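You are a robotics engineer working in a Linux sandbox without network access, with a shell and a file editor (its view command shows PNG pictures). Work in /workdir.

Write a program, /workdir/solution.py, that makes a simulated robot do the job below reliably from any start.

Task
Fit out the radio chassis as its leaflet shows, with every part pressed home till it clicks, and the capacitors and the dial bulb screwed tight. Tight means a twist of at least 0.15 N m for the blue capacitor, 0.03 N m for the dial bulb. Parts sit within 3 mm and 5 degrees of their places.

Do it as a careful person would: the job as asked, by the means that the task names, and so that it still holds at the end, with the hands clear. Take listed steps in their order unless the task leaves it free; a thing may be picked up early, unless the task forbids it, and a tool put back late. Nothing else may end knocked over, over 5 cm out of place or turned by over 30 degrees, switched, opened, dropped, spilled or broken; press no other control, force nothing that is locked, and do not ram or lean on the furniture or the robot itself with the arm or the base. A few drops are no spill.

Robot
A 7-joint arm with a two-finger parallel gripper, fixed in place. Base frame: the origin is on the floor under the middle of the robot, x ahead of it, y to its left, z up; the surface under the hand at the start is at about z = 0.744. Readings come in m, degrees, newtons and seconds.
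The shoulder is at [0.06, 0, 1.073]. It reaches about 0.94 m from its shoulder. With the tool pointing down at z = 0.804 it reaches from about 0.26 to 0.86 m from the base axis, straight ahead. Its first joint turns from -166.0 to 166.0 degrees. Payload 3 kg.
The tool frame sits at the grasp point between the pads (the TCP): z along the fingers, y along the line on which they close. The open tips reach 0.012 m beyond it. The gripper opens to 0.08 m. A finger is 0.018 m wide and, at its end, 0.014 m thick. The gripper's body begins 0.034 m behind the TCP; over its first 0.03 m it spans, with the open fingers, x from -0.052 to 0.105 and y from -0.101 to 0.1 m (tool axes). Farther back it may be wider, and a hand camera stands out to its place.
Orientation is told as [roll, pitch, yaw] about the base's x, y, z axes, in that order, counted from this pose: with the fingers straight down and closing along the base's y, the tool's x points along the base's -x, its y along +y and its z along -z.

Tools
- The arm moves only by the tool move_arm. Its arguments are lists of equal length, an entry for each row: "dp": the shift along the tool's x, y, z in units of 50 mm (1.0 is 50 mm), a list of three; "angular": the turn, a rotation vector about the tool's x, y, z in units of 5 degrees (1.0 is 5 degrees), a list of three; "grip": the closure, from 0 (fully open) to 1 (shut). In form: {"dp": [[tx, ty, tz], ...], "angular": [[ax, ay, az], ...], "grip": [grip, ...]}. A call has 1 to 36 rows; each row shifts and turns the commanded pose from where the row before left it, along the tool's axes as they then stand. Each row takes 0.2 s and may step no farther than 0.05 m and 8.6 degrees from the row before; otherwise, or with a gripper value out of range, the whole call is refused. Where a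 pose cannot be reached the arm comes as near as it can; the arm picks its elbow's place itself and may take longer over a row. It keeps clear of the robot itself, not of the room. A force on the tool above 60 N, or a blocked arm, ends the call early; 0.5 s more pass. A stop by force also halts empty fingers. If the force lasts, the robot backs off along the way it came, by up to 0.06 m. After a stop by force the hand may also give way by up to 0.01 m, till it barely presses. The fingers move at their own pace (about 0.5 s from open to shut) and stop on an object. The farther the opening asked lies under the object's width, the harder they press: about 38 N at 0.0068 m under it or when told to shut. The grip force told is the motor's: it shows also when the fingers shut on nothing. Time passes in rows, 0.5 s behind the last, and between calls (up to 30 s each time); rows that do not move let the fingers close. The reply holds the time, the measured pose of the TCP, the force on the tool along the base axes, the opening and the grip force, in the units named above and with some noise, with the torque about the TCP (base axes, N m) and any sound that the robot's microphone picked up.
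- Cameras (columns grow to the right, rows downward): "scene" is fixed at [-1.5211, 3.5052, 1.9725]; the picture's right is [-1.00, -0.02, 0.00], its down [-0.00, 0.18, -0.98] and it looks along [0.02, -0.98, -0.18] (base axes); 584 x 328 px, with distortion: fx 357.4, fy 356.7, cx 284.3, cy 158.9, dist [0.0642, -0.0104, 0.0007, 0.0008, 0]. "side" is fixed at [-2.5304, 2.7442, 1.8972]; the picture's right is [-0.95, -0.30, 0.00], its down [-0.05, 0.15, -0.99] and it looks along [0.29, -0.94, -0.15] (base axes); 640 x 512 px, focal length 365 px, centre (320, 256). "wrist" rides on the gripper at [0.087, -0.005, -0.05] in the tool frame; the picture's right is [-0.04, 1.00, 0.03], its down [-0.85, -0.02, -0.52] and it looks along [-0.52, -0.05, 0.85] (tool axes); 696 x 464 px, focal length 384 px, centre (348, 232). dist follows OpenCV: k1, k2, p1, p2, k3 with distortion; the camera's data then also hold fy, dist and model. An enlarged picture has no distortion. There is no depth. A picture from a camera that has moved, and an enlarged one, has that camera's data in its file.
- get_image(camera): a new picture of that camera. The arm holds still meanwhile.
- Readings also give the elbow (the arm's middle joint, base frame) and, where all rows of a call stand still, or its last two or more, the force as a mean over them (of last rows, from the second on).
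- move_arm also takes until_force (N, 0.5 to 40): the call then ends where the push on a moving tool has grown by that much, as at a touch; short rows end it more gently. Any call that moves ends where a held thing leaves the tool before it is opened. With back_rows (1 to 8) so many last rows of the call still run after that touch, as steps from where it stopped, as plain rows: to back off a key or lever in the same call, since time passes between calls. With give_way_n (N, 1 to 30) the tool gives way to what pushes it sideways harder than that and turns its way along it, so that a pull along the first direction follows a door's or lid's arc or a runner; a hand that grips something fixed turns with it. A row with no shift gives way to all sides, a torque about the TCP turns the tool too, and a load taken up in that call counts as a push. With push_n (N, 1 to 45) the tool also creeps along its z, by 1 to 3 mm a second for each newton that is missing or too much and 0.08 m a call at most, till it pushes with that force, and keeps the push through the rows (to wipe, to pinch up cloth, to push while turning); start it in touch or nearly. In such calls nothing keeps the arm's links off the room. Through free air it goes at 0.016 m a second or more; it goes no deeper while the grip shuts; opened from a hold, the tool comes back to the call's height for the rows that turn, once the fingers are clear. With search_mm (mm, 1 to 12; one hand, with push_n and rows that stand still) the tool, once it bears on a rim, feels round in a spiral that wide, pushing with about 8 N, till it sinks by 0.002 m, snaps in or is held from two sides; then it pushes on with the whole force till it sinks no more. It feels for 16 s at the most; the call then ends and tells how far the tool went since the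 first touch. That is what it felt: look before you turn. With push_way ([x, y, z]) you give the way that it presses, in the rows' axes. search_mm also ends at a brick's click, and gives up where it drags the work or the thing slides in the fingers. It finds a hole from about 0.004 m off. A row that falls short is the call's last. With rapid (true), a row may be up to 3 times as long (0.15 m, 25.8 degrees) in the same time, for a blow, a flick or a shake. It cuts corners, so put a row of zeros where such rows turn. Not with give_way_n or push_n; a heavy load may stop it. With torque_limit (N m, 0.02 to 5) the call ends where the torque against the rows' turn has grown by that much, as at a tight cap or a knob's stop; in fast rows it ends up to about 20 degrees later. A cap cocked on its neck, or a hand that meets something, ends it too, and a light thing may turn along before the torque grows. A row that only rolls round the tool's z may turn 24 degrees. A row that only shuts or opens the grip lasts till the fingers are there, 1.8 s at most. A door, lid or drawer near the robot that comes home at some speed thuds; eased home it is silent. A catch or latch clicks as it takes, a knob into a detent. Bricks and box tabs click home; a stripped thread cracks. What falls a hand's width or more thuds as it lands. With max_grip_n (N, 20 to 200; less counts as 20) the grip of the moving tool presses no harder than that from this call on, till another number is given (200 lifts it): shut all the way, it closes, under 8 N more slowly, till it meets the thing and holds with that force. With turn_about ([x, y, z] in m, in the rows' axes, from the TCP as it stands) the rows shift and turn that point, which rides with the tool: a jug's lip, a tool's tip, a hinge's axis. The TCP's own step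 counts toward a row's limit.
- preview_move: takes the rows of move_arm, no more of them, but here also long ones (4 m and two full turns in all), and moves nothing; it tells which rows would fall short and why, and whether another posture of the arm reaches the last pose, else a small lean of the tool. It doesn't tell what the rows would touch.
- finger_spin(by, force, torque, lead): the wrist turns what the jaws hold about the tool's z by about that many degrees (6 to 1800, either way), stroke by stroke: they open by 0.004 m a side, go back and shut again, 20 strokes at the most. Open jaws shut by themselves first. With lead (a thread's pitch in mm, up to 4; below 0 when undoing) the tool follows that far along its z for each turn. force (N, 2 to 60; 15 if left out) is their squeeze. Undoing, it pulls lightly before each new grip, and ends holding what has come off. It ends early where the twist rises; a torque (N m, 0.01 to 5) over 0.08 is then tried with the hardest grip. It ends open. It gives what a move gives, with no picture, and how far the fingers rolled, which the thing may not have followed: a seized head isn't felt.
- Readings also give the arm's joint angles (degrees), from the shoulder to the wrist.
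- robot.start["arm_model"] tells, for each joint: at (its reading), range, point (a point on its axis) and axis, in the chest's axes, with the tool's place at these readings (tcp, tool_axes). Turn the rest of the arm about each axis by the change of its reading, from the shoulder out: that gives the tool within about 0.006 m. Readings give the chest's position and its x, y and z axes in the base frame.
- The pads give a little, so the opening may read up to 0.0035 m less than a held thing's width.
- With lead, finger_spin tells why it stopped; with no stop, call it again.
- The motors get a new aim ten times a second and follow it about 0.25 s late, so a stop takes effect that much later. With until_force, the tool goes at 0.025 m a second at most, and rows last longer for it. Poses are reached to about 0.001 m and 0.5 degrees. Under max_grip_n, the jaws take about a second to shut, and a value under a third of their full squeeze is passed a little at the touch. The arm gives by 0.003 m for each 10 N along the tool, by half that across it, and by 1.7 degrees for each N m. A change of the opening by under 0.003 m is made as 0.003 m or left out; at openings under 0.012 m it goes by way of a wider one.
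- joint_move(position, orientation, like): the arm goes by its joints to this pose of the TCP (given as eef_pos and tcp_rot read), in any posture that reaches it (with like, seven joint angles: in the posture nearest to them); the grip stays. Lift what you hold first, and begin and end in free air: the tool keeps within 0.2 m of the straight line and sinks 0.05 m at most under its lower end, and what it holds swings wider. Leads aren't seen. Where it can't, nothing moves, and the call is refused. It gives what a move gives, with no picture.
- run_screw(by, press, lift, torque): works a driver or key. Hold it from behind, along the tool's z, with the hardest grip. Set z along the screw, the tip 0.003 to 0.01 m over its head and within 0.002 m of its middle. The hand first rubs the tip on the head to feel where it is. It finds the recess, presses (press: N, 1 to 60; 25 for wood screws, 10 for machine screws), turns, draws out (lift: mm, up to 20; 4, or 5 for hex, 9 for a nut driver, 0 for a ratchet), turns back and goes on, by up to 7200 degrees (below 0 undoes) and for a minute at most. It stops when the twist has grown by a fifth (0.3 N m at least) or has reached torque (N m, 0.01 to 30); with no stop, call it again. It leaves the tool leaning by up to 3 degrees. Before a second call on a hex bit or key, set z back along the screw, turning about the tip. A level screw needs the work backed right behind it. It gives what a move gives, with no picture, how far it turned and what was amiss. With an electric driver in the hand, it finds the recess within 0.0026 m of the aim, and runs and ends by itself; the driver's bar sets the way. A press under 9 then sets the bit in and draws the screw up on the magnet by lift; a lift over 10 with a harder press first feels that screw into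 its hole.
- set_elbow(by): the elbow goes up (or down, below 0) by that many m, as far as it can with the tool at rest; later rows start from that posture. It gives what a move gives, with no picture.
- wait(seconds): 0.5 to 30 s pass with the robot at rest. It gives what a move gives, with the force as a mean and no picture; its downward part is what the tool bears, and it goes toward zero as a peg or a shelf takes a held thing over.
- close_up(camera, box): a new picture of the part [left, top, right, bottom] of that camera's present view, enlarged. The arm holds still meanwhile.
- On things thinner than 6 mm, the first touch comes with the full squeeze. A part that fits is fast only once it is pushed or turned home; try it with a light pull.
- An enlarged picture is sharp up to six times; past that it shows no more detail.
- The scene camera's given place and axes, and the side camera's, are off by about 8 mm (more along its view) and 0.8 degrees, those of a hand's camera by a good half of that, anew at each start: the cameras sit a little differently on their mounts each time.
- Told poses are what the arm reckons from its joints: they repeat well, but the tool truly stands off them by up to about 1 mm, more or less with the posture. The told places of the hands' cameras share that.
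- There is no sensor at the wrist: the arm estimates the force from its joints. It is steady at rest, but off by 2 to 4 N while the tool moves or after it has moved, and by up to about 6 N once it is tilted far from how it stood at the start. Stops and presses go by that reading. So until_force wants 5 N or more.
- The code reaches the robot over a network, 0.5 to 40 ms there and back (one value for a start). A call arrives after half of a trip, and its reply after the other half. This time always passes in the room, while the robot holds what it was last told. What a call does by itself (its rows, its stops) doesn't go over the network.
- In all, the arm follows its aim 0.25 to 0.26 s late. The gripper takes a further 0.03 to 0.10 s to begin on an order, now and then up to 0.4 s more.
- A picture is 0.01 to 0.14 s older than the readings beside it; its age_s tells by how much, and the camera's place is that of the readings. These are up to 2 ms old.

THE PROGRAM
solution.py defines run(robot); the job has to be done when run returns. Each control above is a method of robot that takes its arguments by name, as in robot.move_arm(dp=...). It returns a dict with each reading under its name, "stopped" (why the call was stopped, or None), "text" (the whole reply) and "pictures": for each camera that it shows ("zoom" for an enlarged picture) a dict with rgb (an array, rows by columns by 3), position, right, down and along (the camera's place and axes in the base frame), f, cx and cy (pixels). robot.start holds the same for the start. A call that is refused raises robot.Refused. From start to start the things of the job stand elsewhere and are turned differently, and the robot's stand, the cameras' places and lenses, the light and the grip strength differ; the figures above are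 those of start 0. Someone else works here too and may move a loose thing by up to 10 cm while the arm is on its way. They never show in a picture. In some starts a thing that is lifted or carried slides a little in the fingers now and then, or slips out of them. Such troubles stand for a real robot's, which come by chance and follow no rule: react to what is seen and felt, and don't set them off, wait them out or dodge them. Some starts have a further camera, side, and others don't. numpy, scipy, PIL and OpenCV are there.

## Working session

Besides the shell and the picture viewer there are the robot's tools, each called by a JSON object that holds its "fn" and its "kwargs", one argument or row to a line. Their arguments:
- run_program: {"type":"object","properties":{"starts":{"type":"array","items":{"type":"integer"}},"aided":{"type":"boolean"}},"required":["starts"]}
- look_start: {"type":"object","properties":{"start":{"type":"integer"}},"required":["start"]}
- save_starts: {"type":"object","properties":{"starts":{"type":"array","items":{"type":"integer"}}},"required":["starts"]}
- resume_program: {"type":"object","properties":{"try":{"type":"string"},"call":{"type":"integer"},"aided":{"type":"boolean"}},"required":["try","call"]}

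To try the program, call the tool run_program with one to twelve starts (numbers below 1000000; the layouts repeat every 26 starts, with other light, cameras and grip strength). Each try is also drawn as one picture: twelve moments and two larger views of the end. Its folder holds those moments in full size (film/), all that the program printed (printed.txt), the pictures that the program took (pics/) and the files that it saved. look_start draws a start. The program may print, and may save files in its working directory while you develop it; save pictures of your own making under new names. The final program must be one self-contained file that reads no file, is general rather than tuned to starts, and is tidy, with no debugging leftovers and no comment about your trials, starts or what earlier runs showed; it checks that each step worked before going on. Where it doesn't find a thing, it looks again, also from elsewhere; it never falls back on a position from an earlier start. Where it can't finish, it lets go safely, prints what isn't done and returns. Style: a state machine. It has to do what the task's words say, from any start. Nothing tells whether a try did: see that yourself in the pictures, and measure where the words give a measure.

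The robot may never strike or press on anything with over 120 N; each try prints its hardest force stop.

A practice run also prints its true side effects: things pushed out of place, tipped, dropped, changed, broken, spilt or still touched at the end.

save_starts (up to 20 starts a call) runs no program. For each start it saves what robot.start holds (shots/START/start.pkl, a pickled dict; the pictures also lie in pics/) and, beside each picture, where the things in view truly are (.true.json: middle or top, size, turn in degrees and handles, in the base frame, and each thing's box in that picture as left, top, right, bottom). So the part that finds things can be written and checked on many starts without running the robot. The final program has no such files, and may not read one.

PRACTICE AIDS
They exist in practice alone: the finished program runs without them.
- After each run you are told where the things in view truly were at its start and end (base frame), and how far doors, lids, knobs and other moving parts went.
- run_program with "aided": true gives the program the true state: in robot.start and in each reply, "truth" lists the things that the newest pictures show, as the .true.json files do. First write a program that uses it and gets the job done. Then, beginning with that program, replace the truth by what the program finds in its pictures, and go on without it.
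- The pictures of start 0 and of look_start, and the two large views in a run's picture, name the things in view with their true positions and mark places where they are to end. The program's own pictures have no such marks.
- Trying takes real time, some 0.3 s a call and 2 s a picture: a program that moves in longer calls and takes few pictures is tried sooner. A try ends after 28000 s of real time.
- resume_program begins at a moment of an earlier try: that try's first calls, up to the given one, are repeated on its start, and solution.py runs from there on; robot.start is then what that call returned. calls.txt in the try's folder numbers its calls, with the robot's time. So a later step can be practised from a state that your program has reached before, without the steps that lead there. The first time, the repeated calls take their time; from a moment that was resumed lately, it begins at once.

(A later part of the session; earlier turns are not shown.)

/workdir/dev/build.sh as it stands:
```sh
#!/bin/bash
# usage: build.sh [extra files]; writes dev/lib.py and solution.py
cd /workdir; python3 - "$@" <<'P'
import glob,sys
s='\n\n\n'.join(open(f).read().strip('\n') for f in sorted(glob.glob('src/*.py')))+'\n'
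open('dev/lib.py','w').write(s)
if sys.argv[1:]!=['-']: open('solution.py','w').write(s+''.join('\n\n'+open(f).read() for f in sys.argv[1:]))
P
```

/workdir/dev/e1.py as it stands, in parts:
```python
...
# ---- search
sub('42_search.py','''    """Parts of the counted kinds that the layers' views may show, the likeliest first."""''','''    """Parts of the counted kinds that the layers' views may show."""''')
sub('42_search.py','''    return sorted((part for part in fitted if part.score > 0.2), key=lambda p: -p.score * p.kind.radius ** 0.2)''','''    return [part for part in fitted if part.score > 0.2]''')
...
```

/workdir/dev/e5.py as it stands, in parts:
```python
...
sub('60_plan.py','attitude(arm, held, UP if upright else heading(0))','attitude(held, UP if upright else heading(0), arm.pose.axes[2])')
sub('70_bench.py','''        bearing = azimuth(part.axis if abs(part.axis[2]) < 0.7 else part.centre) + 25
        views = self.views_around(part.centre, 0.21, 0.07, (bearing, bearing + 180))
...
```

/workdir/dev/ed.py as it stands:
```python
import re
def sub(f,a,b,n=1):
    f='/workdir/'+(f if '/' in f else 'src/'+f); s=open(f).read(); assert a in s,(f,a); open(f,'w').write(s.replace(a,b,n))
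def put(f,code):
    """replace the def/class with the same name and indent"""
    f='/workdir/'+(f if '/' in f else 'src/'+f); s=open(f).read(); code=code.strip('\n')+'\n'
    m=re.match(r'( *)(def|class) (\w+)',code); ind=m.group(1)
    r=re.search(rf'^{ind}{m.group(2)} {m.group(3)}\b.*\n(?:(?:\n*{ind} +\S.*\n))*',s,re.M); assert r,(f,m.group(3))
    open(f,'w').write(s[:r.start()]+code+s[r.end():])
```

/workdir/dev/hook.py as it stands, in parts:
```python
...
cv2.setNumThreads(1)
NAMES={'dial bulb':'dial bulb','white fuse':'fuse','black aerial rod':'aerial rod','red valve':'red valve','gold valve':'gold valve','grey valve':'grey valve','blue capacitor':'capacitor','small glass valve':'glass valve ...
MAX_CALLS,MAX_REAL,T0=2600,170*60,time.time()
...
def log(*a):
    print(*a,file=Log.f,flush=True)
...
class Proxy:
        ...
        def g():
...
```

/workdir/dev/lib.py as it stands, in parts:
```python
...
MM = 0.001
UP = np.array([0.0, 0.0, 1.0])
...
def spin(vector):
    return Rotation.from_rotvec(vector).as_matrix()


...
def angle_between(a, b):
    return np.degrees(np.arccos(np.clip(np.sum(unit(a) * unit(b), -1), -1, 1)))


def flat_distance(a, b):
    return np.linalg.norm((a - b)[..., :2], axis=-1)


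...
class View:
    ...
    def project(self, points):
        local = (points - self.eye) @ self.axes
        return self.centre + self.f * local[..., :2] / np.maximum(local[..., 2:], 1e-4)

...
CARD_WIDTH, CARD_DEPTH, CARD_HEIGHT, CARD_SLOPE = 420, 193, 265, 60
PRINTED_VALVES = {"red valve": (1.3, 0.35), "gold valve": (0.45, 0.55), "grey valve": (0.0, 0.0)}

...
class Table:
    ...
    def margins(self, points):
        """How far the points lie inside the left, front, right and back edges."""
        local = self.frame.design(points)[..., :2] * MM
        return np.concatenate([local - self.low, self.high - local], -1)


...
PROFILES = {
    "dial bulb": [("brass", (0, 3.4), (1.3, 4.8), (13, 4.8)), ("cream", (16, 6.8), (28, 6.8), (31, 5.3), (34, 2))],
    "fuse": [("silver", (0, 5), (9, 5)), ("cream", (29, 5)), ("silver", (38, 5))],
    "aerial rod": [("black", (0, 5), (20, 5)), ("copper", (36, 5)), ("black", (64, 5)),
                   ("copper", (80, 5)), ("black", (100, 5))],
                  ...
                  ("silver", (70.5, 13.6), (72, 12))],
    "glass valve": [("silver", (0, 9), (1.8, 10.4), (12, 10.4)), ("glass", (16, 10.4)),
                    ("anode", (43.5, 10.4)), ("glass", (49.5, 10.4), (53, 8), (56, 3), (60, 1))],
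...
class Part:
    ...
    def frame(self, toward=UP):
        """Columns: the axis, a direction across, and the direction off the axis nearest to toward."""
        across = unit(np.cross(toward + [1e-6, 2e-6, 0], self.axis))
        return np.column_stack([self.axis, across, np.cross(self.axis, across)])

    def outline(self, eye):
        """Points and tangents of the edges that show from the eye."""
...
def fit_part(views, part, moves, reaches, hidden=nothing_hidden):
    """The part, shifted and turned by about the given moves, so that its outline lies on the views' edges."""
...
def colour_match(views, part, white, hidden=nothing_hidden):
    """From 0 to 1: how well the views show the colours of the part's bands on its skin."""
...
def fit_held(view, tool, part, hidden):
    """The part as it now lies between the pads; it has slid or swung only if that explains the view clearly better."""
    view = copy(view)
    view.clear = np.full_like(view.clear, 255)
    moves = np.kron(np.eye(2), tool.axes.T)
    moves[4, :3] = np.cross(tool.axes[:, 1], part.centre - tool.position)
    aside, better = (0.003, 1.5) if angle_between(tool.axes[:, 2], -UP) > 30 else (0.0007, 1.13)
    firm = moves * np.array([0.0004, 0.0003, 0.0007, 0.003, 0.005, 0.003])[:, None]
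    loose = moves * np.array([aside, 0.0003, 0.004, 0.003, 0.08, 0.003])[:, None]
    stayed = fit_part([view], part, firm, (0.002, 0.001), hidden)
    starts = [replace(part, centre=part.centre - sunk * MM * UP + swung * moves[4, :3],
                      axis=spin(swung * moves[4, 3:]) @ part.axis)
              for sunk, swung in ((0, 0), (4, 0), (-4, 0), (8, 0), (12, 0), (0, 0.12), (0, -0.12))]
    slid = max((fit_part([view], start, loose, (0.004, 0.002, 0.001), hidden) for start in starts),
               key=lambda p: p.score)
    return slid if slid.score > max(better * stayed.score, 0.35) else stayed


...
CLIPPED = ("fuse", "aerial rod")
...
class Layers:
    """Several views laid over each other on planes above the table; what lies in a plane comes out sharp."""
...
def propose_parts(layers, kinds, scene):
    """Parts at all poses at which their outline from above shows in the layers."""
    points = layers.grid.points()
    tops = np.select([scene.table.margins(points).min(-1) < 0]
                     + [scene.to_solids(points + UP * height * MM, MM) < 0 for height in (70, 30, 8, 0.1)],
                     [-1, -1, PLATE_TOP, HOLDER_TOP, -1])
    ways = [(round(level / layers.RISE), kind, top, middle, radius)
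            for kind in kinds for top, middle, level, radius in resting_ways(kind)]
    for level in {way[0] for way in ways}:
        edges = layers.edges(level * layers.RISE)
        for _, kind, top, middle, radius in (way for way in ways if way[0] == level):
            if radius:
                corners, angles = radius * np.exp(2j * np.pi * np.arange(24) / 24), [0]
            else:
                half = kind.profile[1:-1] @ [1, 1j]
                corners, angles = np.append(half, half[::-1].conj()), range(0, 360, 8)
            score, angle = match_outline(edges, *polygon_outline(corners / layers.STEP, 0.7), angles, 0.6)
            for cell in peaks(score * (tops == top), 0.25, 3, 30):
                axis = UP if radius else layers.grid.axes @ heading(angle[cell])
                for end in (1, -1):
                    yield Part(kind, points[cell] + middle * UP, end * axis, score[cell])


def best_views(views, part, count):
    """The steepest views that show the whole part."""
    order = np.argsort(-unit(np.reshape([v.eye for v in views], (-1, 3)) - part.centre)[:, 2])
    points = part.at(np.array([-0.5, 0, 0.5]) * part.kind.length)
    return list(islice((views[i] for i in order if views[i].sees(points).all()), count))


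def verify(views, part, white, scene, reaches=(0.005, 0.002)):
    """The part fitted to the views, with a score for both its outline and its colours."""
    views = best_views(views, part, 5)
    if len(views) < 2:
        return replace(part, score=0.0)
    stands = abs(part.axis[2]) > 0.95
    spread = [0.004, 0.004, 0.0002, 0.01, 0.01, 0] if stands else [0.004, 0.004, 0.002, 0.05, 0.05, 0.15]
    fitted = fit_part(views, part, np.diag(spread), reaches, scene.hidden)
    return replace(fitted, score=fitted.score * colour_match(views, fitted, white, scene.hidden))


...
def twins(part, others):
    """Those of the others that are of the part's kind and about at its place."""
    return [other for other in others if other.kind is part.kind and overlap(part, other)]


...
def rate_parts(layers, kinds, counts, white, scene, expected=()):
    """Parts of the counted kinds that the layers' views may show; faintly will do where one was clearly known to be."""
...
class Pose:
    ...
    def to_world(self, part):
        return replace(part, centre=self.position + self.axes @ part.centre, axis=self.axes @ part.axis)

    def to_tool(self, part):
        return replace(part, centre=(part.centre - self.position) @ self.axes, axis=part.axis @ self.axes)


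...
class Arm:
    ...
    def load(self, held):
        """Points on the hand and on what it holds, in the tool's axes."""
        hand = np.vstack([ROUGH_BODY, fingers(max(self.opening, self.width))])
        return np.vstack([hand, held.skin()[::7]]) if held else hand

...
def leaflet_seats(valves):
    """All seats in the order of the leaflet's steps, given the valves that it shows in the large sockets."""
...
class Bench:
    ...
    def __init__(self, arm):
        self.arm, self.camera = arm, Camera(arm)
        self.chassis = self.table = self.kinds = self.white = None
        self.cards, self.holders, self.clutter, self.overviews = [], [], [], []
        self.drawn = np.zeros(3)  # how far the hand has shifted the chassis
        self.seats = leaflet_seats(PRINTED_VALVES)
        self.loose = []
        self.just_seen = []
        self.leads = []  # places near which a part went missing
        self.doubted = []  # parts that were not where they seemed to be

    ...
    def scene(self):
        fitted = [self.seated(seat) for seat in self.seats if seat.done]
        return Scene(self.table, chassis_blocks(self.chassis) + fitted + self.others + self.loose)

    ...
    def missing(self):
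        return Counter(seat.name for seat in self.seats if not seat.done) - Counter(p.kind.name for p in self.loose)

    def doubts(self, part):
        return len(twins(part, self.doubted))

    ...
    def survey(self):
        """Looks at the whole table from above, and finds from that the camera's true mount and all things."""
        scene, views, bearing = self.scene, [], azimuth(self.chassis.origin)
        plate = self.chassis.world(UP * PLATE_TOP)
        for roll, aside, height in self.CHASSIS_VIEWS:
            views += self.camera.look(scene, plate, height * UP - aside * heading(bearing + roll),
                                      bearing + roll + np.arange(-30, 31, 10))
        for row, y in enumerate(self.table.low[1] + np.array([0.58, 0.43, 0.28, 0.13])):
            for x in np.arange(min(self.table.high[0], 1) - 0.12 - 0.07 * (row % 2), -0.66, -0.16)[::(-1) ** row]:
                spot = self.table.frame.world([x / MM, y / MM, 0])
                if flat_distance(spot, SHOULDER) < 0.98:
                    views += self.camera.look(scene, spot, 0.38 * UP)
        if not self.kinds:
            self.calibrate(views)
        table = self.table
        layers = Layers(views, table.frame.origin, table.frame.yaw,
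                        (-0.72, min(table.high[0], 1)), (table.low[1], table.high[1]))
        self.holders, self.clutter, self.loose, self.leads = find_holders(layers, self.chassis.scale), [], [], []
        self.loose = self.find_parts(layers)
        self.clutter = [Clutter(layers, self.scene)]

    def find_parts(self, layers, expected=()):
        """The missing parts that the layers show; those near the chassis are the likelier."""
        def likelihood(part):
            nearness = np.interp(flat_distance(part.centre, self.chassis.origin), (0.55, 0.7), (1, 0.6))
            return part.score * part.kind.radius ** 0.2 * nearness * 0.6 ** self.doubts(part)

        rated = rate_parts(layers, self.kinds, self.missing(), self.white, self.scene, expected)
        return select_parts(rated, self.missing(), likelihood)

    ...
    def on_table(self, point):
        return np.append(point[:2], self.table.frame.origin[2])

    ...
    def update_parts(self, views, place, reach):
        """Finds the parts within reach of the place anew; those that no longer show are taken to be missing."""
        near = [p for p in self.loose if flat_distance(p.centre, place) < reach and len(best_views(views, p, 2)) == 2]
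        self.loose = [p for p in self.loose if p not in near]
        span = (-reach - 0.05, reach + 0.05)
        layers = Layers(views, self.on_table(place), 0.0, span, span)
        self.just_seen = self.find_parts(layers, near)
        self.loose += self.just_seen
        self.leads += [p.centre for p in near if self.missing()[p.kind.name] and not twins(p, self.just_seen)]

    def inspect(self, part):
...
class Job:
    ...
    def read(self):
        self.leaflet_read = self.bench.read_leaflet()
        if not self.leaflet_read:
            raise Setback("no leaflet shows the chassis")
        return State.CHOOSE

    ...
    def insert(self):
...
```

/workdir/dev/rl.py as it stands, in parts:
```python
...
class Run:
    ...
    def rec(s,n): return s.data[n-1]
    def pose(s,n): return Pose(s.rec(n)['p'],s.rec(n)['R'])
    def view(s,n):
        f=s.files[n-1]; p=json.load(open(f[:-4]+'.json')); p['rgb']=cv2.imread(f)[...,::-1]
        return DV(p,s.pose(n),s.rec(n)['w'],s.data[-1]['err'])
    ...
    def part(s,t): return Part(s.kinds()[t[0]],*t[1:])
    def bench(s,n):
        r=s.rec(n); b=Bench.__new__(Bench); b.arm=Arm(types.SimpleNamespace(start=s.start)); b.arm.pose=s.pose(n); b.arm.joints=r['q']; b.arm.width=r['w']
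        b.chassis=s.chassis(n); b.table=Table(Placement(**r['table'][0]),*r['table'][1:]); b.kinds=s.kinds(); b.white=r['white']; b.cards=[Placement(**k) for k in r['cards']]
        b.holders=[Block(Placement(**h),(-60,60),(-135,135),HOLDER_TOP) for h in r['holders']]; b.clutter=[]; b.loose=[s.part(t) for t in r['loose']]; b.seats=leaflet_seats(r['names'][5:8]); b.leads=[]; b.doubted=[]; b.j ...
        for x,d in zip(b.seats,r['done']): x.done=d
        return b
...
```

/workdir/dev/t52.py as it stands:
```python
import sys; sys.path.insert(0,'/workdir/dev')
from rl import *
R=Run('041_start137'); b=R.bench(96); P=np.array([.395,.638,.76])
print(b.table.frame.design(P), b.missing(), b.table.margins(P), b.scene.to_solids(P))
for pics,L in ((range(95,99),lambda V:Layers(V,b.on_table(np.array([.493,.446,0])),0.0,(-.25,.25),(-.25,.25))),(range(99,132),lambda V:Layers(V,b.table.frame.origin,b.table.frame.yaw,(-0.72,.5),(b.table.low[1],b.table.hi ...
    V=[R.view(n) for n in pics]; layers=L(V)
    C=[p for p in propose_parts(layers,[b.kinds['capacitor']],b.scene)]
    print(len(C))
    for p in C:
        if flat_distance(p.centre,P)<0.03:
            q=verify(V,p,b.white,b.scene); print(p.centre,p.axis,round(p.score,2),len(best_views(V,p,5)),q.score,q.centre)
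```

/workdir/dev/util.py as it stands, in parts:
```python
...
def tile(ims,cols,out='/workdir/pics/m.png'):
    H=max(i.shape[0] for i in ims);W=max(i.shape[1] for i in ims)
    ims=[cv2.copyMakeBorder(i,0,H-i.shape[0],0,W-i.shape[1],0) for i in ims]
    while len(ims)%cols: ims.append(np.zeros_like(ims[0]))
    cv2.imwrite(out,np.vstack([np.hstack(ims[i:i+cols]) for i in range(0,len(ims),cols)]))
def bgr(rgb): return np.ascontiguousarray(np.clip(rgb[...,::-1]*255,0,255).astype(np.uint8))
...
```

View /workdir/pics/m.png

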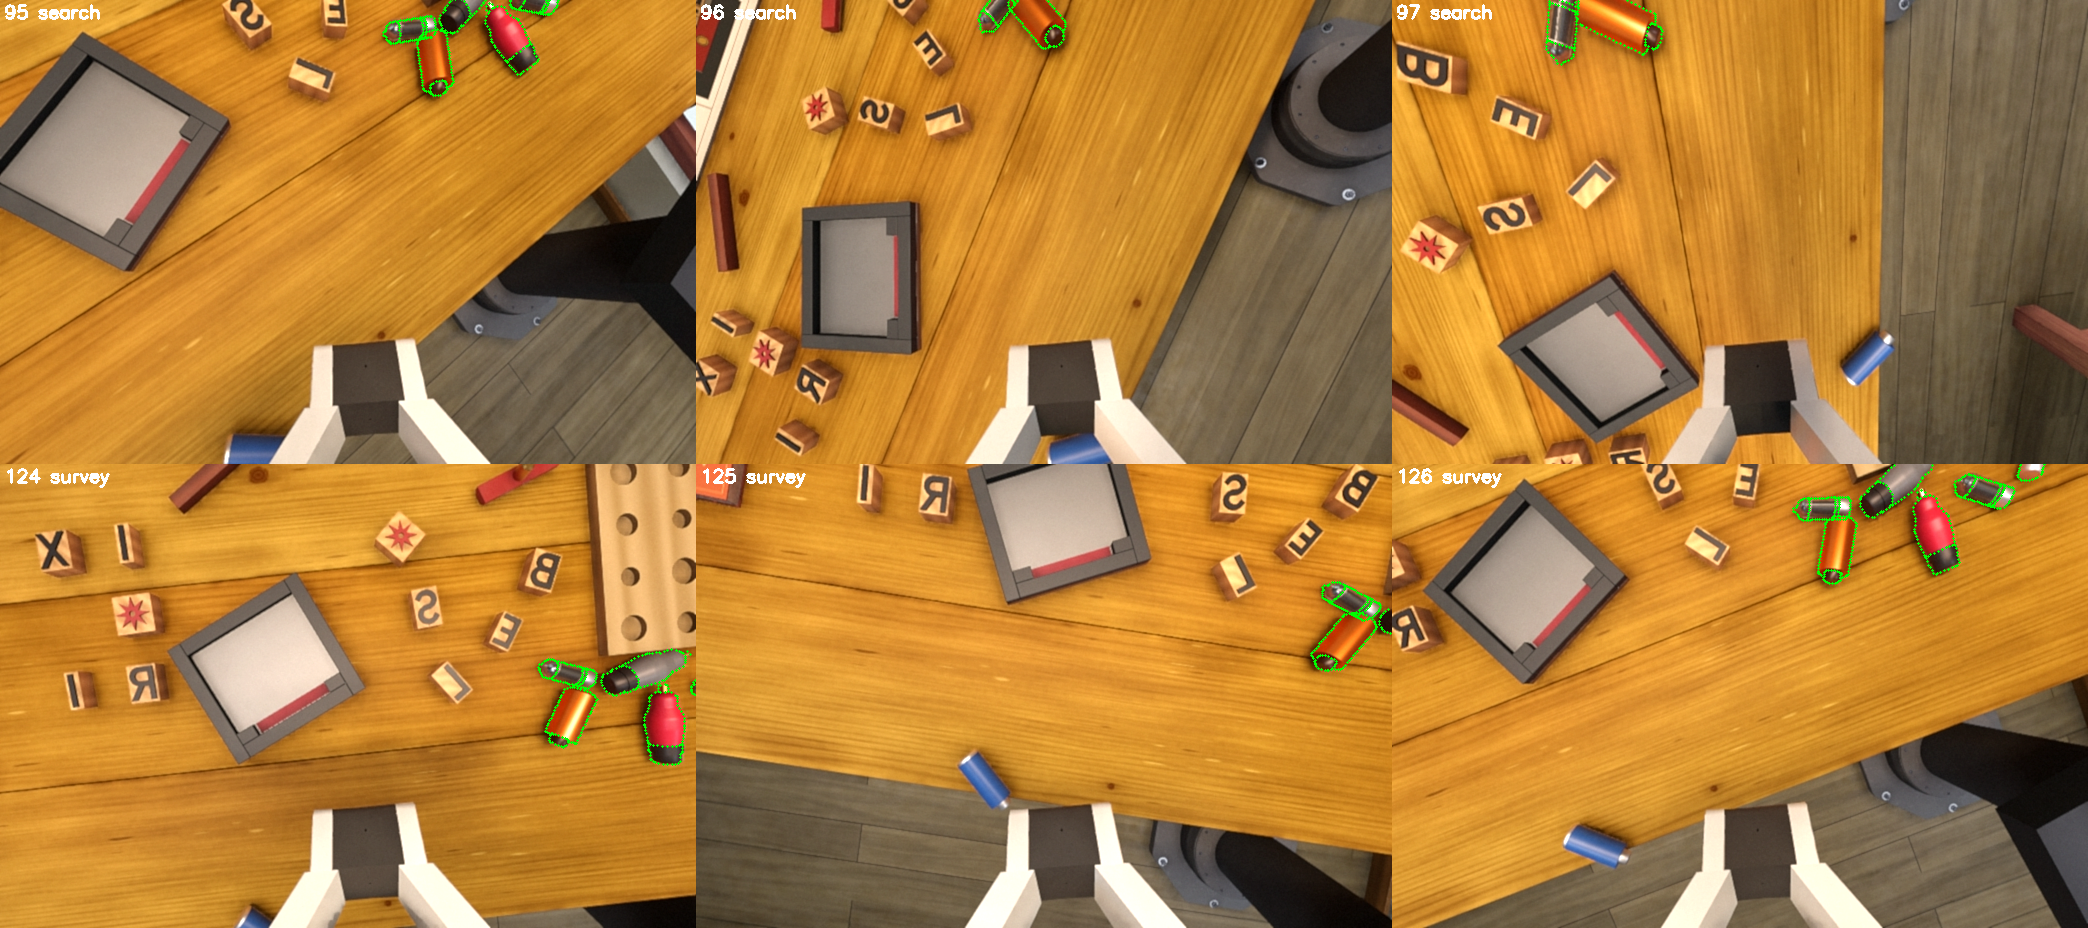

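```bash
cd /workdir && export OMP_NUM_THREADS=1; cat > dev/t53.py <<'E'
import sys; sys.path.insert(0,'/workdir/dev')
from rl import *
ims=[]
for run,n in (('041_start136',164),('040_start120',187),('041_start136',182)):
    R=Run(run); r=R.rec(n); v=R.view(n); pose=R.pose(n); p=pose.to_world(R.part(r['held'])); b=R.bench(n)
    t=min((t for t in r['truth'] if 'coil' in t['name']),key=lambda t:np.linalg.norm(p.centre-t['centre'])); print(t)
    q=fit_held(v,pose,p,b.scene.hidden)
    for P in ([],[p],[q]):
        im=cv2.resize(bgr(v.rgb*1.3)[224:464,228:468],None,fx=2,fy=2,interpolation=cv2.INTER_CUBIC)
        for x in P:
            for u in v.project(x.outline(v.eye)[0]): cv2.circle(im,np.int32(((u-[228,224])*2+.5).round()),1,(0,255,0),-1)
        ims.append(im)
tile(ims,3)
E
python3 dev/t53.py | cut -c1-300; cat > dev/slips.py <<'E'
import re,glob,numpy as np
for f in sorted(glob.glob('/workdir/runs/0[2-9]*/log.txt')):
    if '022' in f: continue
    s=open(f).read(); tz=None
    for m in re.finditer(r'SETBACK stopped in row \d+: the held thing left.*?\[(.*?)\]',s):
        h=re.findall(r'\n\[.*?\] (\w+) (.*)',s[:m.start()])[-1]; g0=re.findall(r'grasp (.*?) use.*xyz \[(.*?)\]',s[:m.start()])[-1]
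        p=np.array(m.group(1).split(),float); G=re.findall(r'grasp '+g0[0]+r' use.*xyz \[(.*?)\]',s[m.end():])
        G=[np.array(g.split(),float) for g in G]
        old=[np.array(g.split(),float) for g in re.findall(r'grasp '+g0[0]+r' use.*xyz \[(.*?)\]',s[:m.start()])]
        print(f.split('/')[3],h[0],g0[0],'h %.0f'%(1000*(p[2]-G[0][2])) if G else '', ['%.0f'%(1000*np.linalg.norm((g-p)[:2])) for g in G[:1]])
E
python3 dev/slips.py | head -50
```

```text
{'name': 'copper coil', 'centre': [0.554, 0.102, 0.926], 'size': [0.031, 0.031, 0.061], 'yaw': -102.0, 'tilt': 2, 'foot_top_z': [0.894, 0.957]}
{'name': 'copper coil', 'centre': [0.604, -0.095, 0.916], 'size': [0.031, 0.031, 0.062], 'yaw': -80.0, 'tilt': 0, 'foot_top_z': [0.885, 0.947]}
{'name': 'copper coil', 'centre': [0.555, 0.101, 0.862], 'size': [0.031, 0.031, 0.061], 'yaw': -57.0, 'tilt': 2, 'foot_top_z': [0.831, 0.893]}
029_start0 SET_DOWN gold valve h 56 ['27']
029_start1 INSERT capacitor h 137 ['334']
029_start1 INSERT capacitor h 138 ['56']
029_start9 INSERT capacitor h 108 ['105']
032_start8 SET_DOWN capacitor h 58 ['72']
033_start2 SET_DOWN coil h 125 ['56']
033_start2 INSERT coil h 189 ['23']
033_start2 PICK screening can h 41 ['40']
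033_start5 PICK capacitor h 67 ['2']
034_start62 SET_DOWN coil h 95 ['139']
035_start67 PICK capacitor h 87 ['64']
038_start44 PICK gold valve h 28 ['49']
038_start83 PICK capacitor h 49 ['24']
038_start83 PICK coil h 48 ['305']
038_start91 INSERT capacitor h 192 ['413']
038_start91 SET_DOWN capacitor h 107 ['66']
038_start91 PICK capacitor h 64 ['0']
040_start117 PICK gold valve h 33 ['56']
040_start121 PICK capacitor h 88 ['42']
040_start121 PICK coil h 48 ['11']
040_start121 SET_DOWN coil h 100 ['33']
040_start121 PICK coil h 42 ['17']
040_start122 INSERT coil h 94 ['42']
041_start130 INSERT capacitor h 199 ['49']
041_start130 SET_DOWN coil h 87 ['153']
041_start130 PICK coil h 57 ['0']
041_start137 SET_DOWN capacitor h 54 ['11']
041_start137 SET_DOWN capacitor  []
```

View /workdir/pics/m.png

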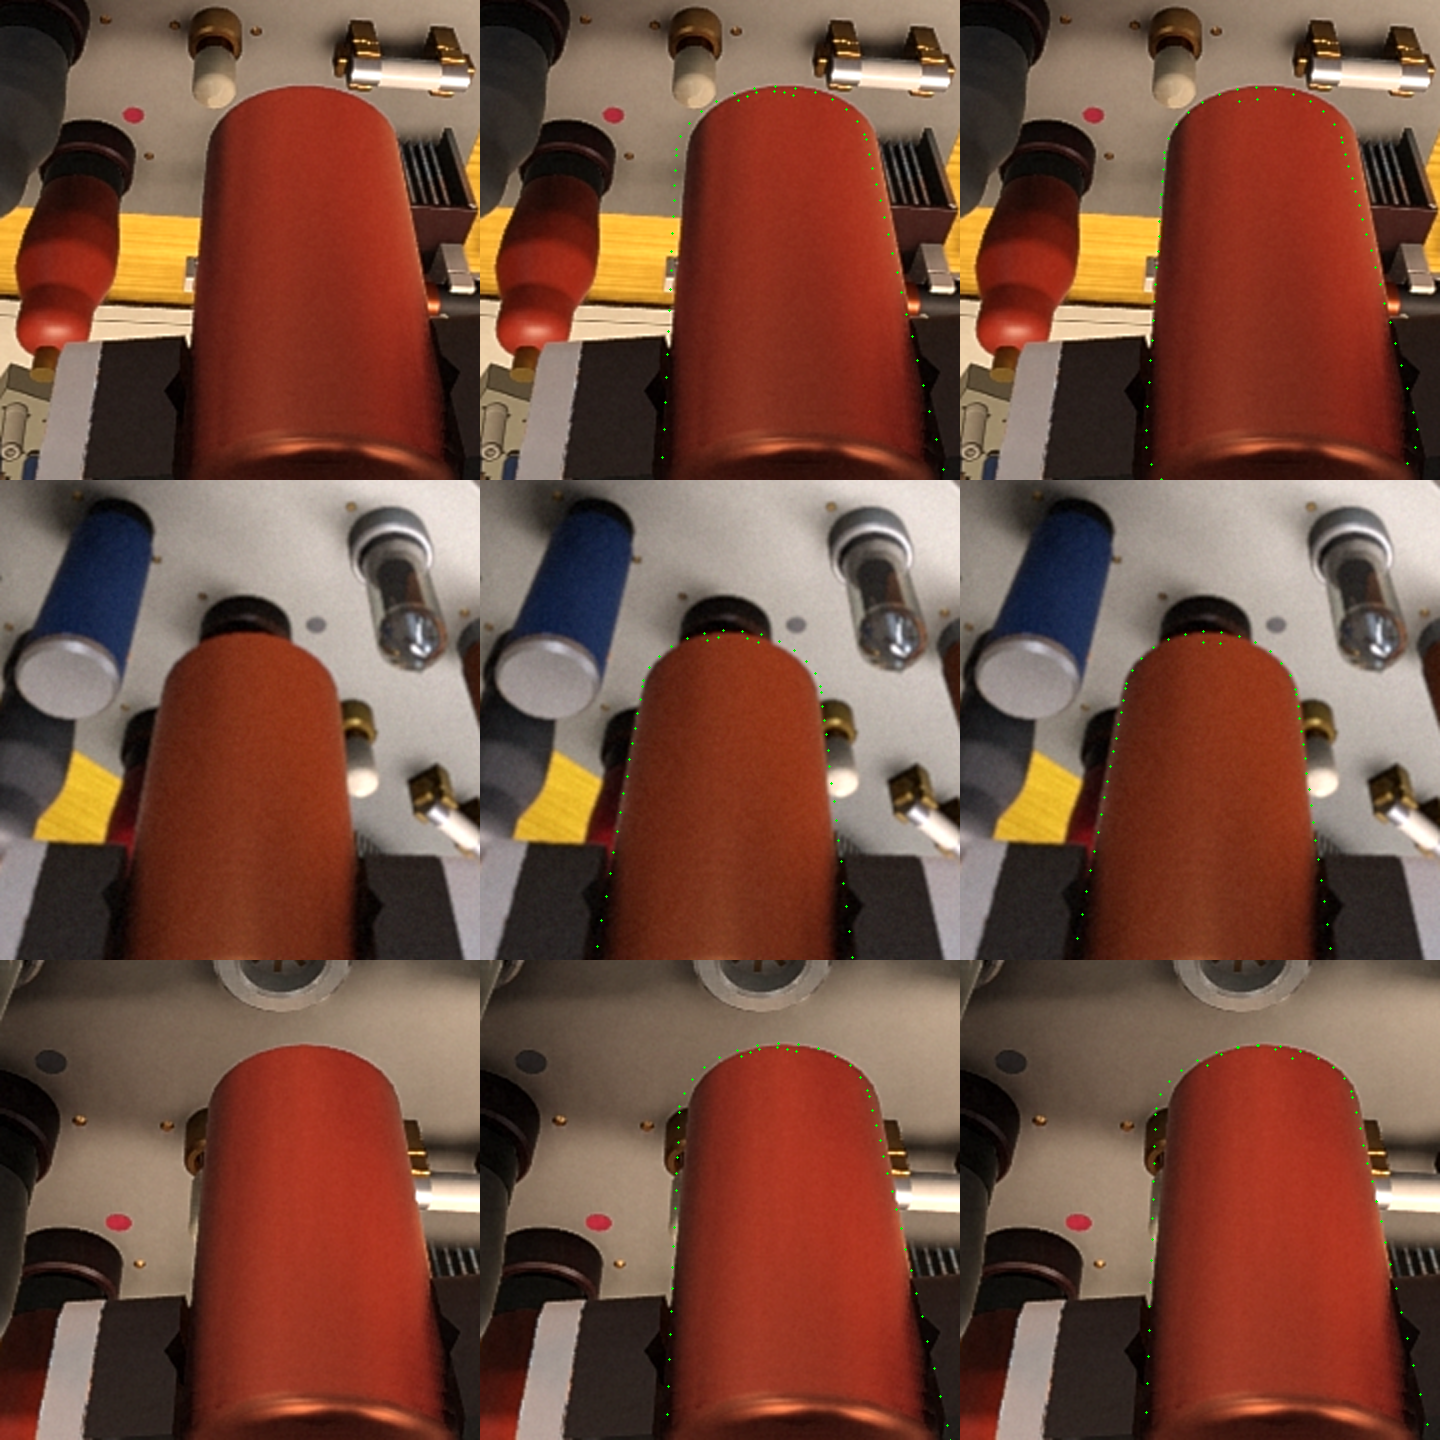

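```bash
cd /workdir && export OMP_NUM_THREADS=1; cat > dev/t54.py <<'E'
import sys; sys.path.insert(0,'/workdir/dev')
from rl import *
NAMES={'dial bulb':'dial bulb','white fuse':'fuse','black aerial rod':'aerial rod','red valve':'red valve','gold valve':'gold valve','grey valve':'grey valve','blue capacitor':'capacitor','small glass valve':'glass valve','copper coil':'coil','screening can':'screening can'}
def fh(view,tool,part,hidden,y=.0003,rx=.003,sw=.08,swb=1.13,bet=1.13,three=False):
    view = copy(view); view.clear = np.full_like(view.clear, 255)
    moves = np.kron(np.eye(2), tool.axes.T)
    moves[4, :3] = np.cross(tool.axes[:, 1], part.centre - tool.position)
    tilted=angle_between(tool.axes[:, 2], -UP) > 30
    aside, better = (0.003, 1.5) if tilted else (0.0007, bet)
    firm = moves * np.array([0.0004, y, 0.0007, rx, 0.005, 0.003])[:, None]
    loose = moves * np.array([aside, y, 0.004, rx, sw, 0.003])[:, None]
    mid = moves * np.array([aside, y, 0.004, rx, 0.015, 0.003])[:, None]
    stayed = fit_part([view], part, firm, (0.002, 0.001), hidden)
    def best(S,m): return max((fit_part([view], replace(part, centre=part.centre - sunk * MM * UP + swung * moves[4, :3],axis=spin(swung * moves[4, 3:]) @ part.axis), m, (0.004, 0.002, 0.001), hidden) for sunk,swung in S), key=lambda p: p.score)
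    if not three:
        slid=best(((0, 0), (4, 0), (-4, 0), (8, 0), (12, 0), (0, 0.12), (0, -0.12)),loose)
        return slid if slid.score > max(better * stayed.score, 0.35) else stayed
    slid=best(((0, 0), (4, 0), (-4, 0), (8, 0), (12, 0)),mid); swung=best(((0,0),(6,0),(0,.12),(0,-.12)),loose)
    r=slid if slid.score > max(better * stayed.score, 0.35) else stayed
    return swung if swung.score>max(swb*slid.score,better*stayed.score,swb*stayed.score,.35) else r
V=eval(open('/workdir/dev/variants.txt').read())
out=[]
for d in sys.argv[2:]:
    R=Run(os.path.abspath(d)); H=None
    for n in range(1,len(R.data)+1):
        r=R.rec(n)
        if not r['held']: H=None; continue
        if H is None: H=[R.part(r['held'])]*len(V)
        pose=R.pose(n); T=[t for t in r['truth'] if NAMES.get(t['name'])==r['held'][0]]
        if not T or r['w']<.004: continue
        t=min(T,key=lambda t:np.linalg.norm(pose.position-t['centre']))
        if np.linalg.norm(pose.position-t['centre'])>.06: continue
        v=R.view(n); hid=R.bench(n).scene.hidden; E=[]
        for i,k in enumerate(V):
            q=fh(v,pose,pose.to_world(H[i]),hid,**k) if k is not None else pose.to_world(H[i]); H[i]=pose.to_tool(q)
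            tl=angle_between(q.axis,UP); 
            if r['held'][0] in CLIPPED: tl=abs(tl-90) if t['tilt']<45 else tl
            E.append([*((q.centre-t['centre'])@pose.axes*1000),tl-t['tilt'],q.score])
        out.append((d,n,r['state'],r['held'][0],np.array(E)))
pickle.dump((V,out),open(sys.argv[1],'wb'))
E
cat > dev/t55.py <<'E'
import pickle,numpy as np,sys
np.set_printoptions(suppress=True,precision=1,linewidth=200)
V,a=pickle.load(open('/tmp/h0.pkl','rb')); a+=pickle.load(open('/tmp/h1.pkl','rb'))[1]
for st in('insert','set_down'):
    E=np.array([x[4] for x in a if x[2]==st]); print(st,len(E))
    for i,v in enumerate(V):
        e=np.abs(E[:,i]); print(i,v,'rms',np.sqrt((e**2).mean(0))[:4].round(2).tolist(),'x>2',(e[:,0]>2).sum(),'y>1.7',(e[:,1]>1.7).sum(),'z>2.5',(e[:,2]>2.5).sum(),'tilt>4',(e[:,3]>4).sum())
if len(sys.argv)>1:
    i=int(sys.argv[1])
    for x in a:
        e=np.abs(x[4][i])
        if x[2]=='insert' and (e[0]>2.2 or e[2]>2.7 or e[3]>4): print(x[0][5:],*x[1:4],x[4][i],x[4][0])
E
cat > dev/variants.txt <<'E'
[None,{},dict(y=.0007,rx=.008),dict(y=.0007,rx=.008,three=True,swb=1.15),dict(y=.0007,rx=.008,three=True,swb=1.3)]
E
time (python3 dev/t54.py /tmp/h0.pkl runs/040_* runs/038_start{44,83,85} & python3 dev/t54.py /tmp/h1.pkl runs/041_* runs/033_start2; wait); python3 dev/t55.py
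```

```text
insert 679
0 None rms [0.72, 0.56, 1.04, 5.25] x>2 6 y>1.7 2 z>2.5 12 tilt>4 78
1 {} rms [0.79, 0.51, 0.94, 5.32] x>2 14 y>1.7 2 z>2.5 13 tilt>4 88
2 {'y': 0.0007, 'rx': 0.008} rms [0.72, 0.5, 0.76, 5.27] x>2 9 y>1.7 1 z>2.5 8 tilt>4 78
3 {'y': 0.0007, 'rx': 0.008, 'three': True, 'swb': 1.15} rms [0.72, 0.5, 0.75, 5.24] x>2 7 y>1.7 1 z>2.5 6 tilt>4 78
4 {'y': 0.0007, 'rx': 0.008, 'three': True, 'swb': 1.3} rms [0.71, 0.5, 0.76, 5.24] x>2 6 y>1.7 1 z>2.5 6 tilt>4 78
set_down 238
0 None rms [1.01, 0.63, 0.94, 11.59] x>2 18 y>1.7 4 z>2.5 5 tilt>4 4
1 {} rms [0.94, 0.58, 1.09, 11.5] x>2 10 y>1.7 4 z>2.5 6 tilt>4 5
2 {'y': 0.0007, 'rx': 0.008} rms [0.88, 0.58, 1.05, 11.48] x>2 7 y>1.7 4 z>2.5 6 tilt>4 4
3 {'y': 0.0007, 'rx': 0.008, 'three': True, 'swb': 1.15} rms [0.94, 0.58, 1.03, 11.58] x>2 10 y>1.7 4 z>2.5 4 tilt>4 4
4 {'y': 0.0007, 'rx': 0.008, 'three': True, 'swb': 1.3} rms [0.94, 0.58, 1.03, 11.58] x>2 10 y>1.7 4 z>2.5 4 tilt>4 4
real	1m39.077s
user	3m0.487s
sys	0m0.434s
```

```bash
cd /workdir && export OMP_NUM_THREADS=1; sed -i "s/^for st in/a=[x for x in a if x[3] not in ('fuse','aerial rod') or not x[4][:,3].fill(0)]\nfor st in/" dev/t55.py; python3 dev/t55.py 4 | cut -c1-200 | head -50
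```

```text
insert 679
0 None rms [0.72, 0.56, 1.04, 0.7] x>2 6 y>1.7 2 z>2.5 12 tilt>4 5
1 {} rms [0.79, 0.51, 0.94, 1.11] x>2 14 y>1.7 2 z>2.5 13 tilt>4 16
2 {'y': 0.0007, 'rx': 0.008} rms [0.72, 0.5, 0.76, 0.75] x>2 9 y>1.7 1 z>2.5 8 tilt>4 6
3 {'y': 0.0007, 'rx': 0.008, 'three': True, 'swb': 1.15} rms [0.72, 0.5, 0.75, 0.64] x>2 7 y>1.7 1 z>2.5 6 tilt>4 5
4 {'y': 0.0007, 'rx': 0.008, 'three': True, 'swb': 1.3} rms [0.71, 0.5, 0.76, 0.64] x>2 6 y>1.7 1 z>2.5 6 tilt>4 5
set_down 238
0 None rms [1.01, 0.63, 0.94, 11.59] x>2 18 y>1.7 4 z>2.5 5 tilt>4 4
1 {} rms [0.94, 0.58, 1.09, 11.5] x>2 10 y>1.7 4 z>2.5 6 tilt>4 5
2 {'y': 0.0007, 'rx': 0.008} rms [0.88, 0.58, 1.05, 11.48] x>2 7 y>1.7 4 z>2.5 6 tilt>4 4
3 {'y': 0.0007, 'rx': 0.008, 'three': True, 'swb': 1.15} rms [0.94, 0.58, 1.03, 11.58] x>2 10 y>1.7 4 z>2.5 4 tilt>4 4
4 {'y': 0.0007, 'rx': 0.008, 'three': True, 'swb': 1.3} rms [0.94, 0.58, 1.03, 11.58] x>2 10 y>1.7 4 z>2.5 4 tilt>4 4
040_start120 190 insert coil [-0.3  0.8  3.4 -5.4  0.7] [ 0.1  0.7  1.5 -5.3  0.4]
040_start120 191 insert coil [-0.9 -0.2  3.1 -4.5  0.6] [-0.5  0.1  1.3 -4.6  0.4]
040_start120 192 insert coil [-1.1  0.3  3.2 -4.4  0.7] [-0.9  0.5  1.4 -4.4  0.4]
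041_start136 48 insert dial bulb [ 2.2 -0.5  0.6  0.4  0.7] [ 2.5 -0.4  1.1  0.4  0.4]
041_start136 49 insert dial bulb [ 2.7 -0.6  0.6  0.4  0.7] [ 3.1 -0.4  1.2  0.3  0.4]
041_start136 54 insert fuse [ 2.2 -0.2 -0.4  0.   0.6] [ 2.1  0.2 -1.2  0.   0.6]
041_start136 170 insert coil [-0.6 -0.4  3.  -3.2  0.7] [-0.8 -1.5  1.7 -3.7  0.4]
041_start136 172 insert coil [-1.  -0.6  2.8 -4.9  0.7] [-1.7 -1.7  0.9 -5.4  0.4]
041_start136 173 insert coil [-0.3 -0.4  3.6 -4.7  0.6] [-1.2 -1.4  1.4 -5.3  0.4]
```

```bash
cd /workdir && export OMP_NUM_THREADS=1; cat > dev/variants.txt <<'E'
[None,dict(y=.0007,rx=.008),dict(y=.001,rx=.012),dict(y=.001,rx=.012,bet=1.2),dict(y=.001,rx=.012,sw=.04),dict(y=.001,rx=.012,three=True,swb=1.12),dict(y=.001,rx=.012,three=True,swb=1.12,bet=1.2)]
E
(python3 dev/t54.py /tmp/h0.pkl runs/040_* runs/038_start{44,83,85,92,96} runs/035_start{59,67,68,69} & python3 dev/t54.py /tmp/h1.pkl runs/041_* runs/033_start2 runs/034_*; wait); python3 dev/t55.py 3 | cut -c1-200 | head -50
```

```text
insert 1127
0 None rms [0.68, 0.53, 1.21, 0.64] x>2 6 y>1.7 2 z>2.5 20 tilt>4 5
1 {'y': 0.0007, 'rx': 0.008} rms [0.7, 0.53, 0.73, 0.67] x>2 11 y>1.7 2 z>2.5 8 tilt>4 6
2 {'y': 0.001, 'rx': 0.012} rms [0.69, 0.54, 0.71, 0.55] x>2 9 y>1.7 2 z>2.5 9 tilt>4 2
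3 {'y': 0.001, 'rx': 0.012, 'bet': 1.2} rms [0.69, 0.54, 0.69, 0.59] x>2 7 y>1.7 2 z>2.5 6 tilt>4 4
4 {'y': 0.001, 'rx': 0.012, 'sw': 0.04} rms [0.69, 0.53, 0.71, 0.51] x>2 8 y>1.7 2 z>2.5 4 tilt>4 0
5 {'y': 0.001, 'rx': 0.012, 'three': True, 'swb': 1.12} rms [0.69, 0.54, 0.7, 0.5] x>2 7 y>1.7 2 z>2.5 6 tilt>4 2
6 {'y': 0.001, 'rx': 0.012, 'three': True, 'swb': 1.12, 'bet': 1.2} rms [0.68, 0.54, 0.66, 0.51] x>2 7 y>1.7 2 z>2.5 3 tilt>4 2
set_down 402
0 None rms [0.94, 0.56, 0.93, 8.94] x>2 19 y>1.7 4 z>2.5 9 tilt>4 6
1 {'y': 0.0007, 'rx': 0.008} rms [0.85, 0.58, 1.0, 8.87] x>2 7 y>1.7 5 z>2.5 9 tilt>4 6
2 {'y': 0.001, 'rx': 0.012} rms [0.85, 0.59, 1.02, 8.89] x>2 6 y>1.7 5 z>2.5 10 tilt>4 6
3 {'y': 0.001, 'rx': 0.012, 'bet': 1.2} rms [0.84, 0.58, 1.0, 8.89] x>2 6 y>1.7 5 z>2.5 9 tilt>4 6
4 {'y': 0.001, 'rx': 0.012, 'sw': 0.04} rms [0.85, 0.59, 1.01, 8.93] x>2 6 y>1.7 5 z>2.5 8 tilt>4 5
5 {'y': 0.001, 'rx': 0.012, 'three': True, 'swb': 1.12} rms [0.89, 0.59, 0.98, 8.92] x>2 10 y>1.7 5 z>2.5 7 tilt>4 5
6 {'y': 0.001, 'rx': 0.012, 'three': True, 'swb': 1.12, 'bet': 1.2} rms [0.89, 0.59, 0.98, 8.92] x>2 10 y>1.7 5 z>2.5 7 tilt>4 5
040_start120 175 insert coil [-0.2 -0.1  2.7 -2.7  0.7] [ 1.4  0.5  0.4 -0.1  0.4]
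040_start120 190 insert coil [ 0.   0.7  2.8 -3.9  0.8] [ 0.1  0.7  1.5 -5.3  0.4]
040_start120 191 insert coil [-0.6 -0.2  2.4 -4.   0.7] [-0.5  0.1  1.3 -4.6  0.4]
040_start120 192 insert coil [-0.9  0.3  2.5 -4.1  0.7] [-0.9  0.5  1.4 -4.4  0.4]
040_start120 207 insert screening can [ 2.3  0.3 -0.2  1.2  0.7] [1.7 0.2 2.  1.5 0.5]
041_start136 48 insert dial bulb [ 2.3 -0.5  0.6  0.4  0.7] [ 2.5 -0.4  1.1  0.4  0.4]
041_start136 49 insert dial bulb [ 2.7 -0.6  0.6  0.3  0.7] [ 3.1 -0.4  1.2  0.3  0.4]
041_start136 54 insert fuse [ 2.2 -0.2 -0.4  0.   0.6] [ 2.1  0.2 -1.2  0.   0.6]
041_start136 170 insert coil [-0.5 -0.4  2.9 -3.1  0.7] [-0.8 -1.5  1.7 -3.7  0.4]
041_start136 172 insert coil [-0.9 -0.6  2.7 -4.8  0.7] [-1.7 -1.7  0.9 -5.4  0.4]
041_start136 173 insert coil [-0.2 -0.4  3.5 -4.6  0.6] [-1.2 -1.4  1.4 -5.3  0.4]
```

```bash
cd /workdir && export OMP_NUM_THREADS=1; cat > /tmp/e.py <<'E'
import sys; sys.path.insert(0,'dev')
from ed import sub,put
sub('30_parts.py','(0.0007, 1.13)','(0.0007, 1.17)')
sub('30_parts.py','[0.0004, 0.0003, 0.0007, 0.003, 0.005, 0.003]','[0.0004, 0.001, 0.0007, 0.012, 0.005, 0.003]')
sub('30_parts.py','[aside, 0.0003, 0.004, 0.003, 0.08, 0.003]','[aside, 0.001, 0.004, 0.012, 0.04, 0.003]')
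sub('42_search.py','''    """The part fitted to the views, with a score for both its outline and its colours."""
    views = best_views(views, part, 5)
    if len(views) < 2:''','''    """The part fitted to the views, with a score for both its outline and its colours; a lone view counts less."""
    views = best_views(views, part, 5)
    if not views:''')
sub('42_search.py','''    return replace(fitted, score=fitted.score * colour_match(views, fitted, white, scene.hidden))''',
'''    trust = 1 if len(views) > 1 else 0.55
    return replace(fitted, score=trust * fitted.score * colour_match(views, fitted, white, scene.hidden))''')
sub('42_search.py','scene.table.margins(points).min(-1) < 0]','scene.table.margins(points).min(-1) < -0.01]')
sub('70_bench.py','''        for row, y in enumerate(self.table.low[1] + np.array([0.58, 0.43, 0.28, 0.13])):
            for x in np.arange(min(self.table.high[0], 1) - 0.12 - 0.07 * (row % 2), -0.66, -0.16)[::(-1) ** row]:
''','''        left, jog = -0.84 if self.kinds else -0.66, next(self.jogs)
        for row, y in enumerate(self.table.low[1] - jog + np.array([0.58, 0.43, 0.28, 0.13])):
            for x in np.arange(min(self.table.high[0], 1) + jog - 0.12 - 0.07 * (row % 2), left, -0.16)[::(-1) ** row]:
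''')
sub('70_bench.py','(-0.72, min(table.high[0], 1))','(left - 0.06, min(table.high[0], 1))')
sub('70_bench.py','''        self.seats = leaflet_seats(PRINTED_VALVES)
''','''        self.jogs = cycle((0, 0.06, -0.04, 0.03))  # each survey looks from other places
        self.seats = leaflet_seats(PRINTED_VALVES)
''')
sub('70_bench.py','''        near = [p for p in self.loose if flat_distance(p.centre, place) < reach and len(best_views(views, p, 2)) == 2]
''','''        def well_seen(parts):
            return [part for part in parts if len(best_views(views, part, 2)) == 2]

        near = well_seen(p for p in self.loose if flat_distance(p.centre, place) < reach)
''')
sub('70_bench.py','''        self.just_seen = self.find_parts(layers, near)
        self.loose += self.just_seen
        self.leads += [p.centre for p in near if self.missing()[p.kind.name] and not twins(p, self.just_seen)]
''','''        found = self.find_parts(layers, near)
        self.loose, self.just_seen = self.loose + found, well_seen(found)
        self.leads += [p.centre for p in near if self.missing()[p.kind.name] and not twins(p, found)]
''')
E
python3 /tmp/e.py && dev/build.sh dev/hook.py && grep -c '.\{121,\}' dev/lib.py; python3 dev/t52.py; cat > dev/t56.py <<'E'
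# lone-view candidates in logged surveys / searches / inspects
import sys; sys.path.insert(0,'/workdir/dev')
from rl import *
import itertools
for d in sys.argv[1:]:
    R=Run(os.path.abspath(d)); G=[(k,[r['pic'] for r in g]) for k,g in itertools.groupby(R.data,key=lambda r:r['state'])]; cnt=0
    for k,P in G:
        if k not in('survey','search','inspect'): continue
        P=P[:{'survey':42,'search':4,'inspect':2}[k]]
        b=R.bench(P[0] if R.rec(P[0])['white'] is not None else next(r['pic'] for r in R.data if r['white'] is not None)); V=[R.view(n) for n in P]; near=[]
        if k=='survey': b.loose=[]; L=Layers(V,b.table.frame.origin,b.table.frame.yaw,(-0.9,min(b.table.high[0],1)),(b.table.low[1],b.table.high[1]))
        else:
            place=R.rec(P[0])['part'][1] if k=='inspect' else np.mean([v.eye for v in V],0); reach=.075 if k=='inspect' else .2
            near=[p for p in b.loose if flat_distance(p.centre,place)<reach and len(best_views(V,p,2))==2]; b.loose=[p for p in b.loose if p not in near]
            L=Layers(V,b.on_table(place),0.,(-reach-.05,reach+.05),(-reach-.05,reach+.05))
        rated=rate_parts(L,b.kinds,b.missing(),b.white,b.scene,near); cnt+=1
        lone=[p for p in rated if len(best_views(V,p,2))<2]
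        if lone: print(d[5:],k,P[0],[(p.kind.name,round(p.score,2),p.centre.round(2).tolist()) for p in lone][:4])
    print(d,cnt)
E
(python3 dev/t56.py runs/041_start{130,137,143} & python3 dev/t56.py runs/040_start{121,122,117}; wait) | cut -c1-250 | head -40
```

```text
0
[-692.0325  290.1034   14.4788] Counter({'capacitor': 1}) [0.808  0.0151 1.192  0.7799] 0.06
72
[0.397  0.632  0.7586] [-0.809  -0.5878  0.    ] 0.4 0 0.0 [0.397  0.632  0.7586]
[0.397  0.632  0.7586] [ 0.809   0.5878 -0.    ] 0.4 0 0.0 [0.397  0.632  0.7586]
184
[0.3936 0.6362 0.7586] [0.7988 0.6016 0.    ] 0.5 1 0.29662803897282825 [0.3949 0.6375 0.758 ]
[0.3936 0.6362 0.7586] [-0.7988 -0.6016 -0.    ] 0.5 1 0.10861534001591444 [0.3932 0.6358 0.7586]
[0.4225 0.6397 0.7794] [0. 0. 1.] 0.29 2 0.02741410148768124 [0.4219 0.6389 0.7794]
[0.4225 0.6397 0.7794] [-0. -0. -1.] 0.29 2 0.021055332389025388 [0.4213 0.639  0.7794]
040_start121 search 184 [('coil', np.float64(0.24), [0.58, 0.34, 0.76])]
040_start121 inspect 217 [('screening can', np.float64(0.23), [0.84, -0.01, 0.8]), ('screening can', np.float64(0.3), [0.84, -0.02, 0.8])]
runs/040_start121 48
040_start122 inspect 106 [('grey valve', np.float64(0.34), [0.88, 0.14, 0.75])]
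runs/040_start122 44
040_start117 survey 7 [('coil', np.float64(0.21), [0.98, -0.4, 0.77])]
040_start117 inspect 138 [('glass valve', np.float64(0.3), [0.49, 0.07, 0.8]), ('glass valve', np.float64(0.24), [0.49, 0.07, 0.8])]
runs/040_start117 46
041_start130 search 186 [('coil', np.float64(0.29), [0.3, 0.4, 0.76])]
runs/041_start130 46
041_start137 survey 99 [('capacitor', np.float64(0.3), [0.39, 0.64, 0.76])]
runs/041_start137 16
runs/041_start143 37
```

```bash
cd /workdir && cat > /tmp/e.py <<'E'
import sys; sys.path.insert(0,'dev')
from ed import sub,put
sub('70_bench.py','''those near the chassis are the likelier."""''','''those near the chassis and in several views are the likelier."""''')
sub('70_bench.py','''            return part.score * part.kind.radius ** 0.2 * nearness * 0.6 ** self.doubts(part)
''','''            witnesses = len(best_views(layers.views, part, 2))
            return part.score * part.kind.radius ** 0.2 * nearness * witnesses ** 2 * 0.6 ** self.doubts(part)
''')
E
python3 /tmp/e.py && dev/build.sh dev/hook.py && grep -c '.\{121,\}' dev/lib.py
```

```text
0
```

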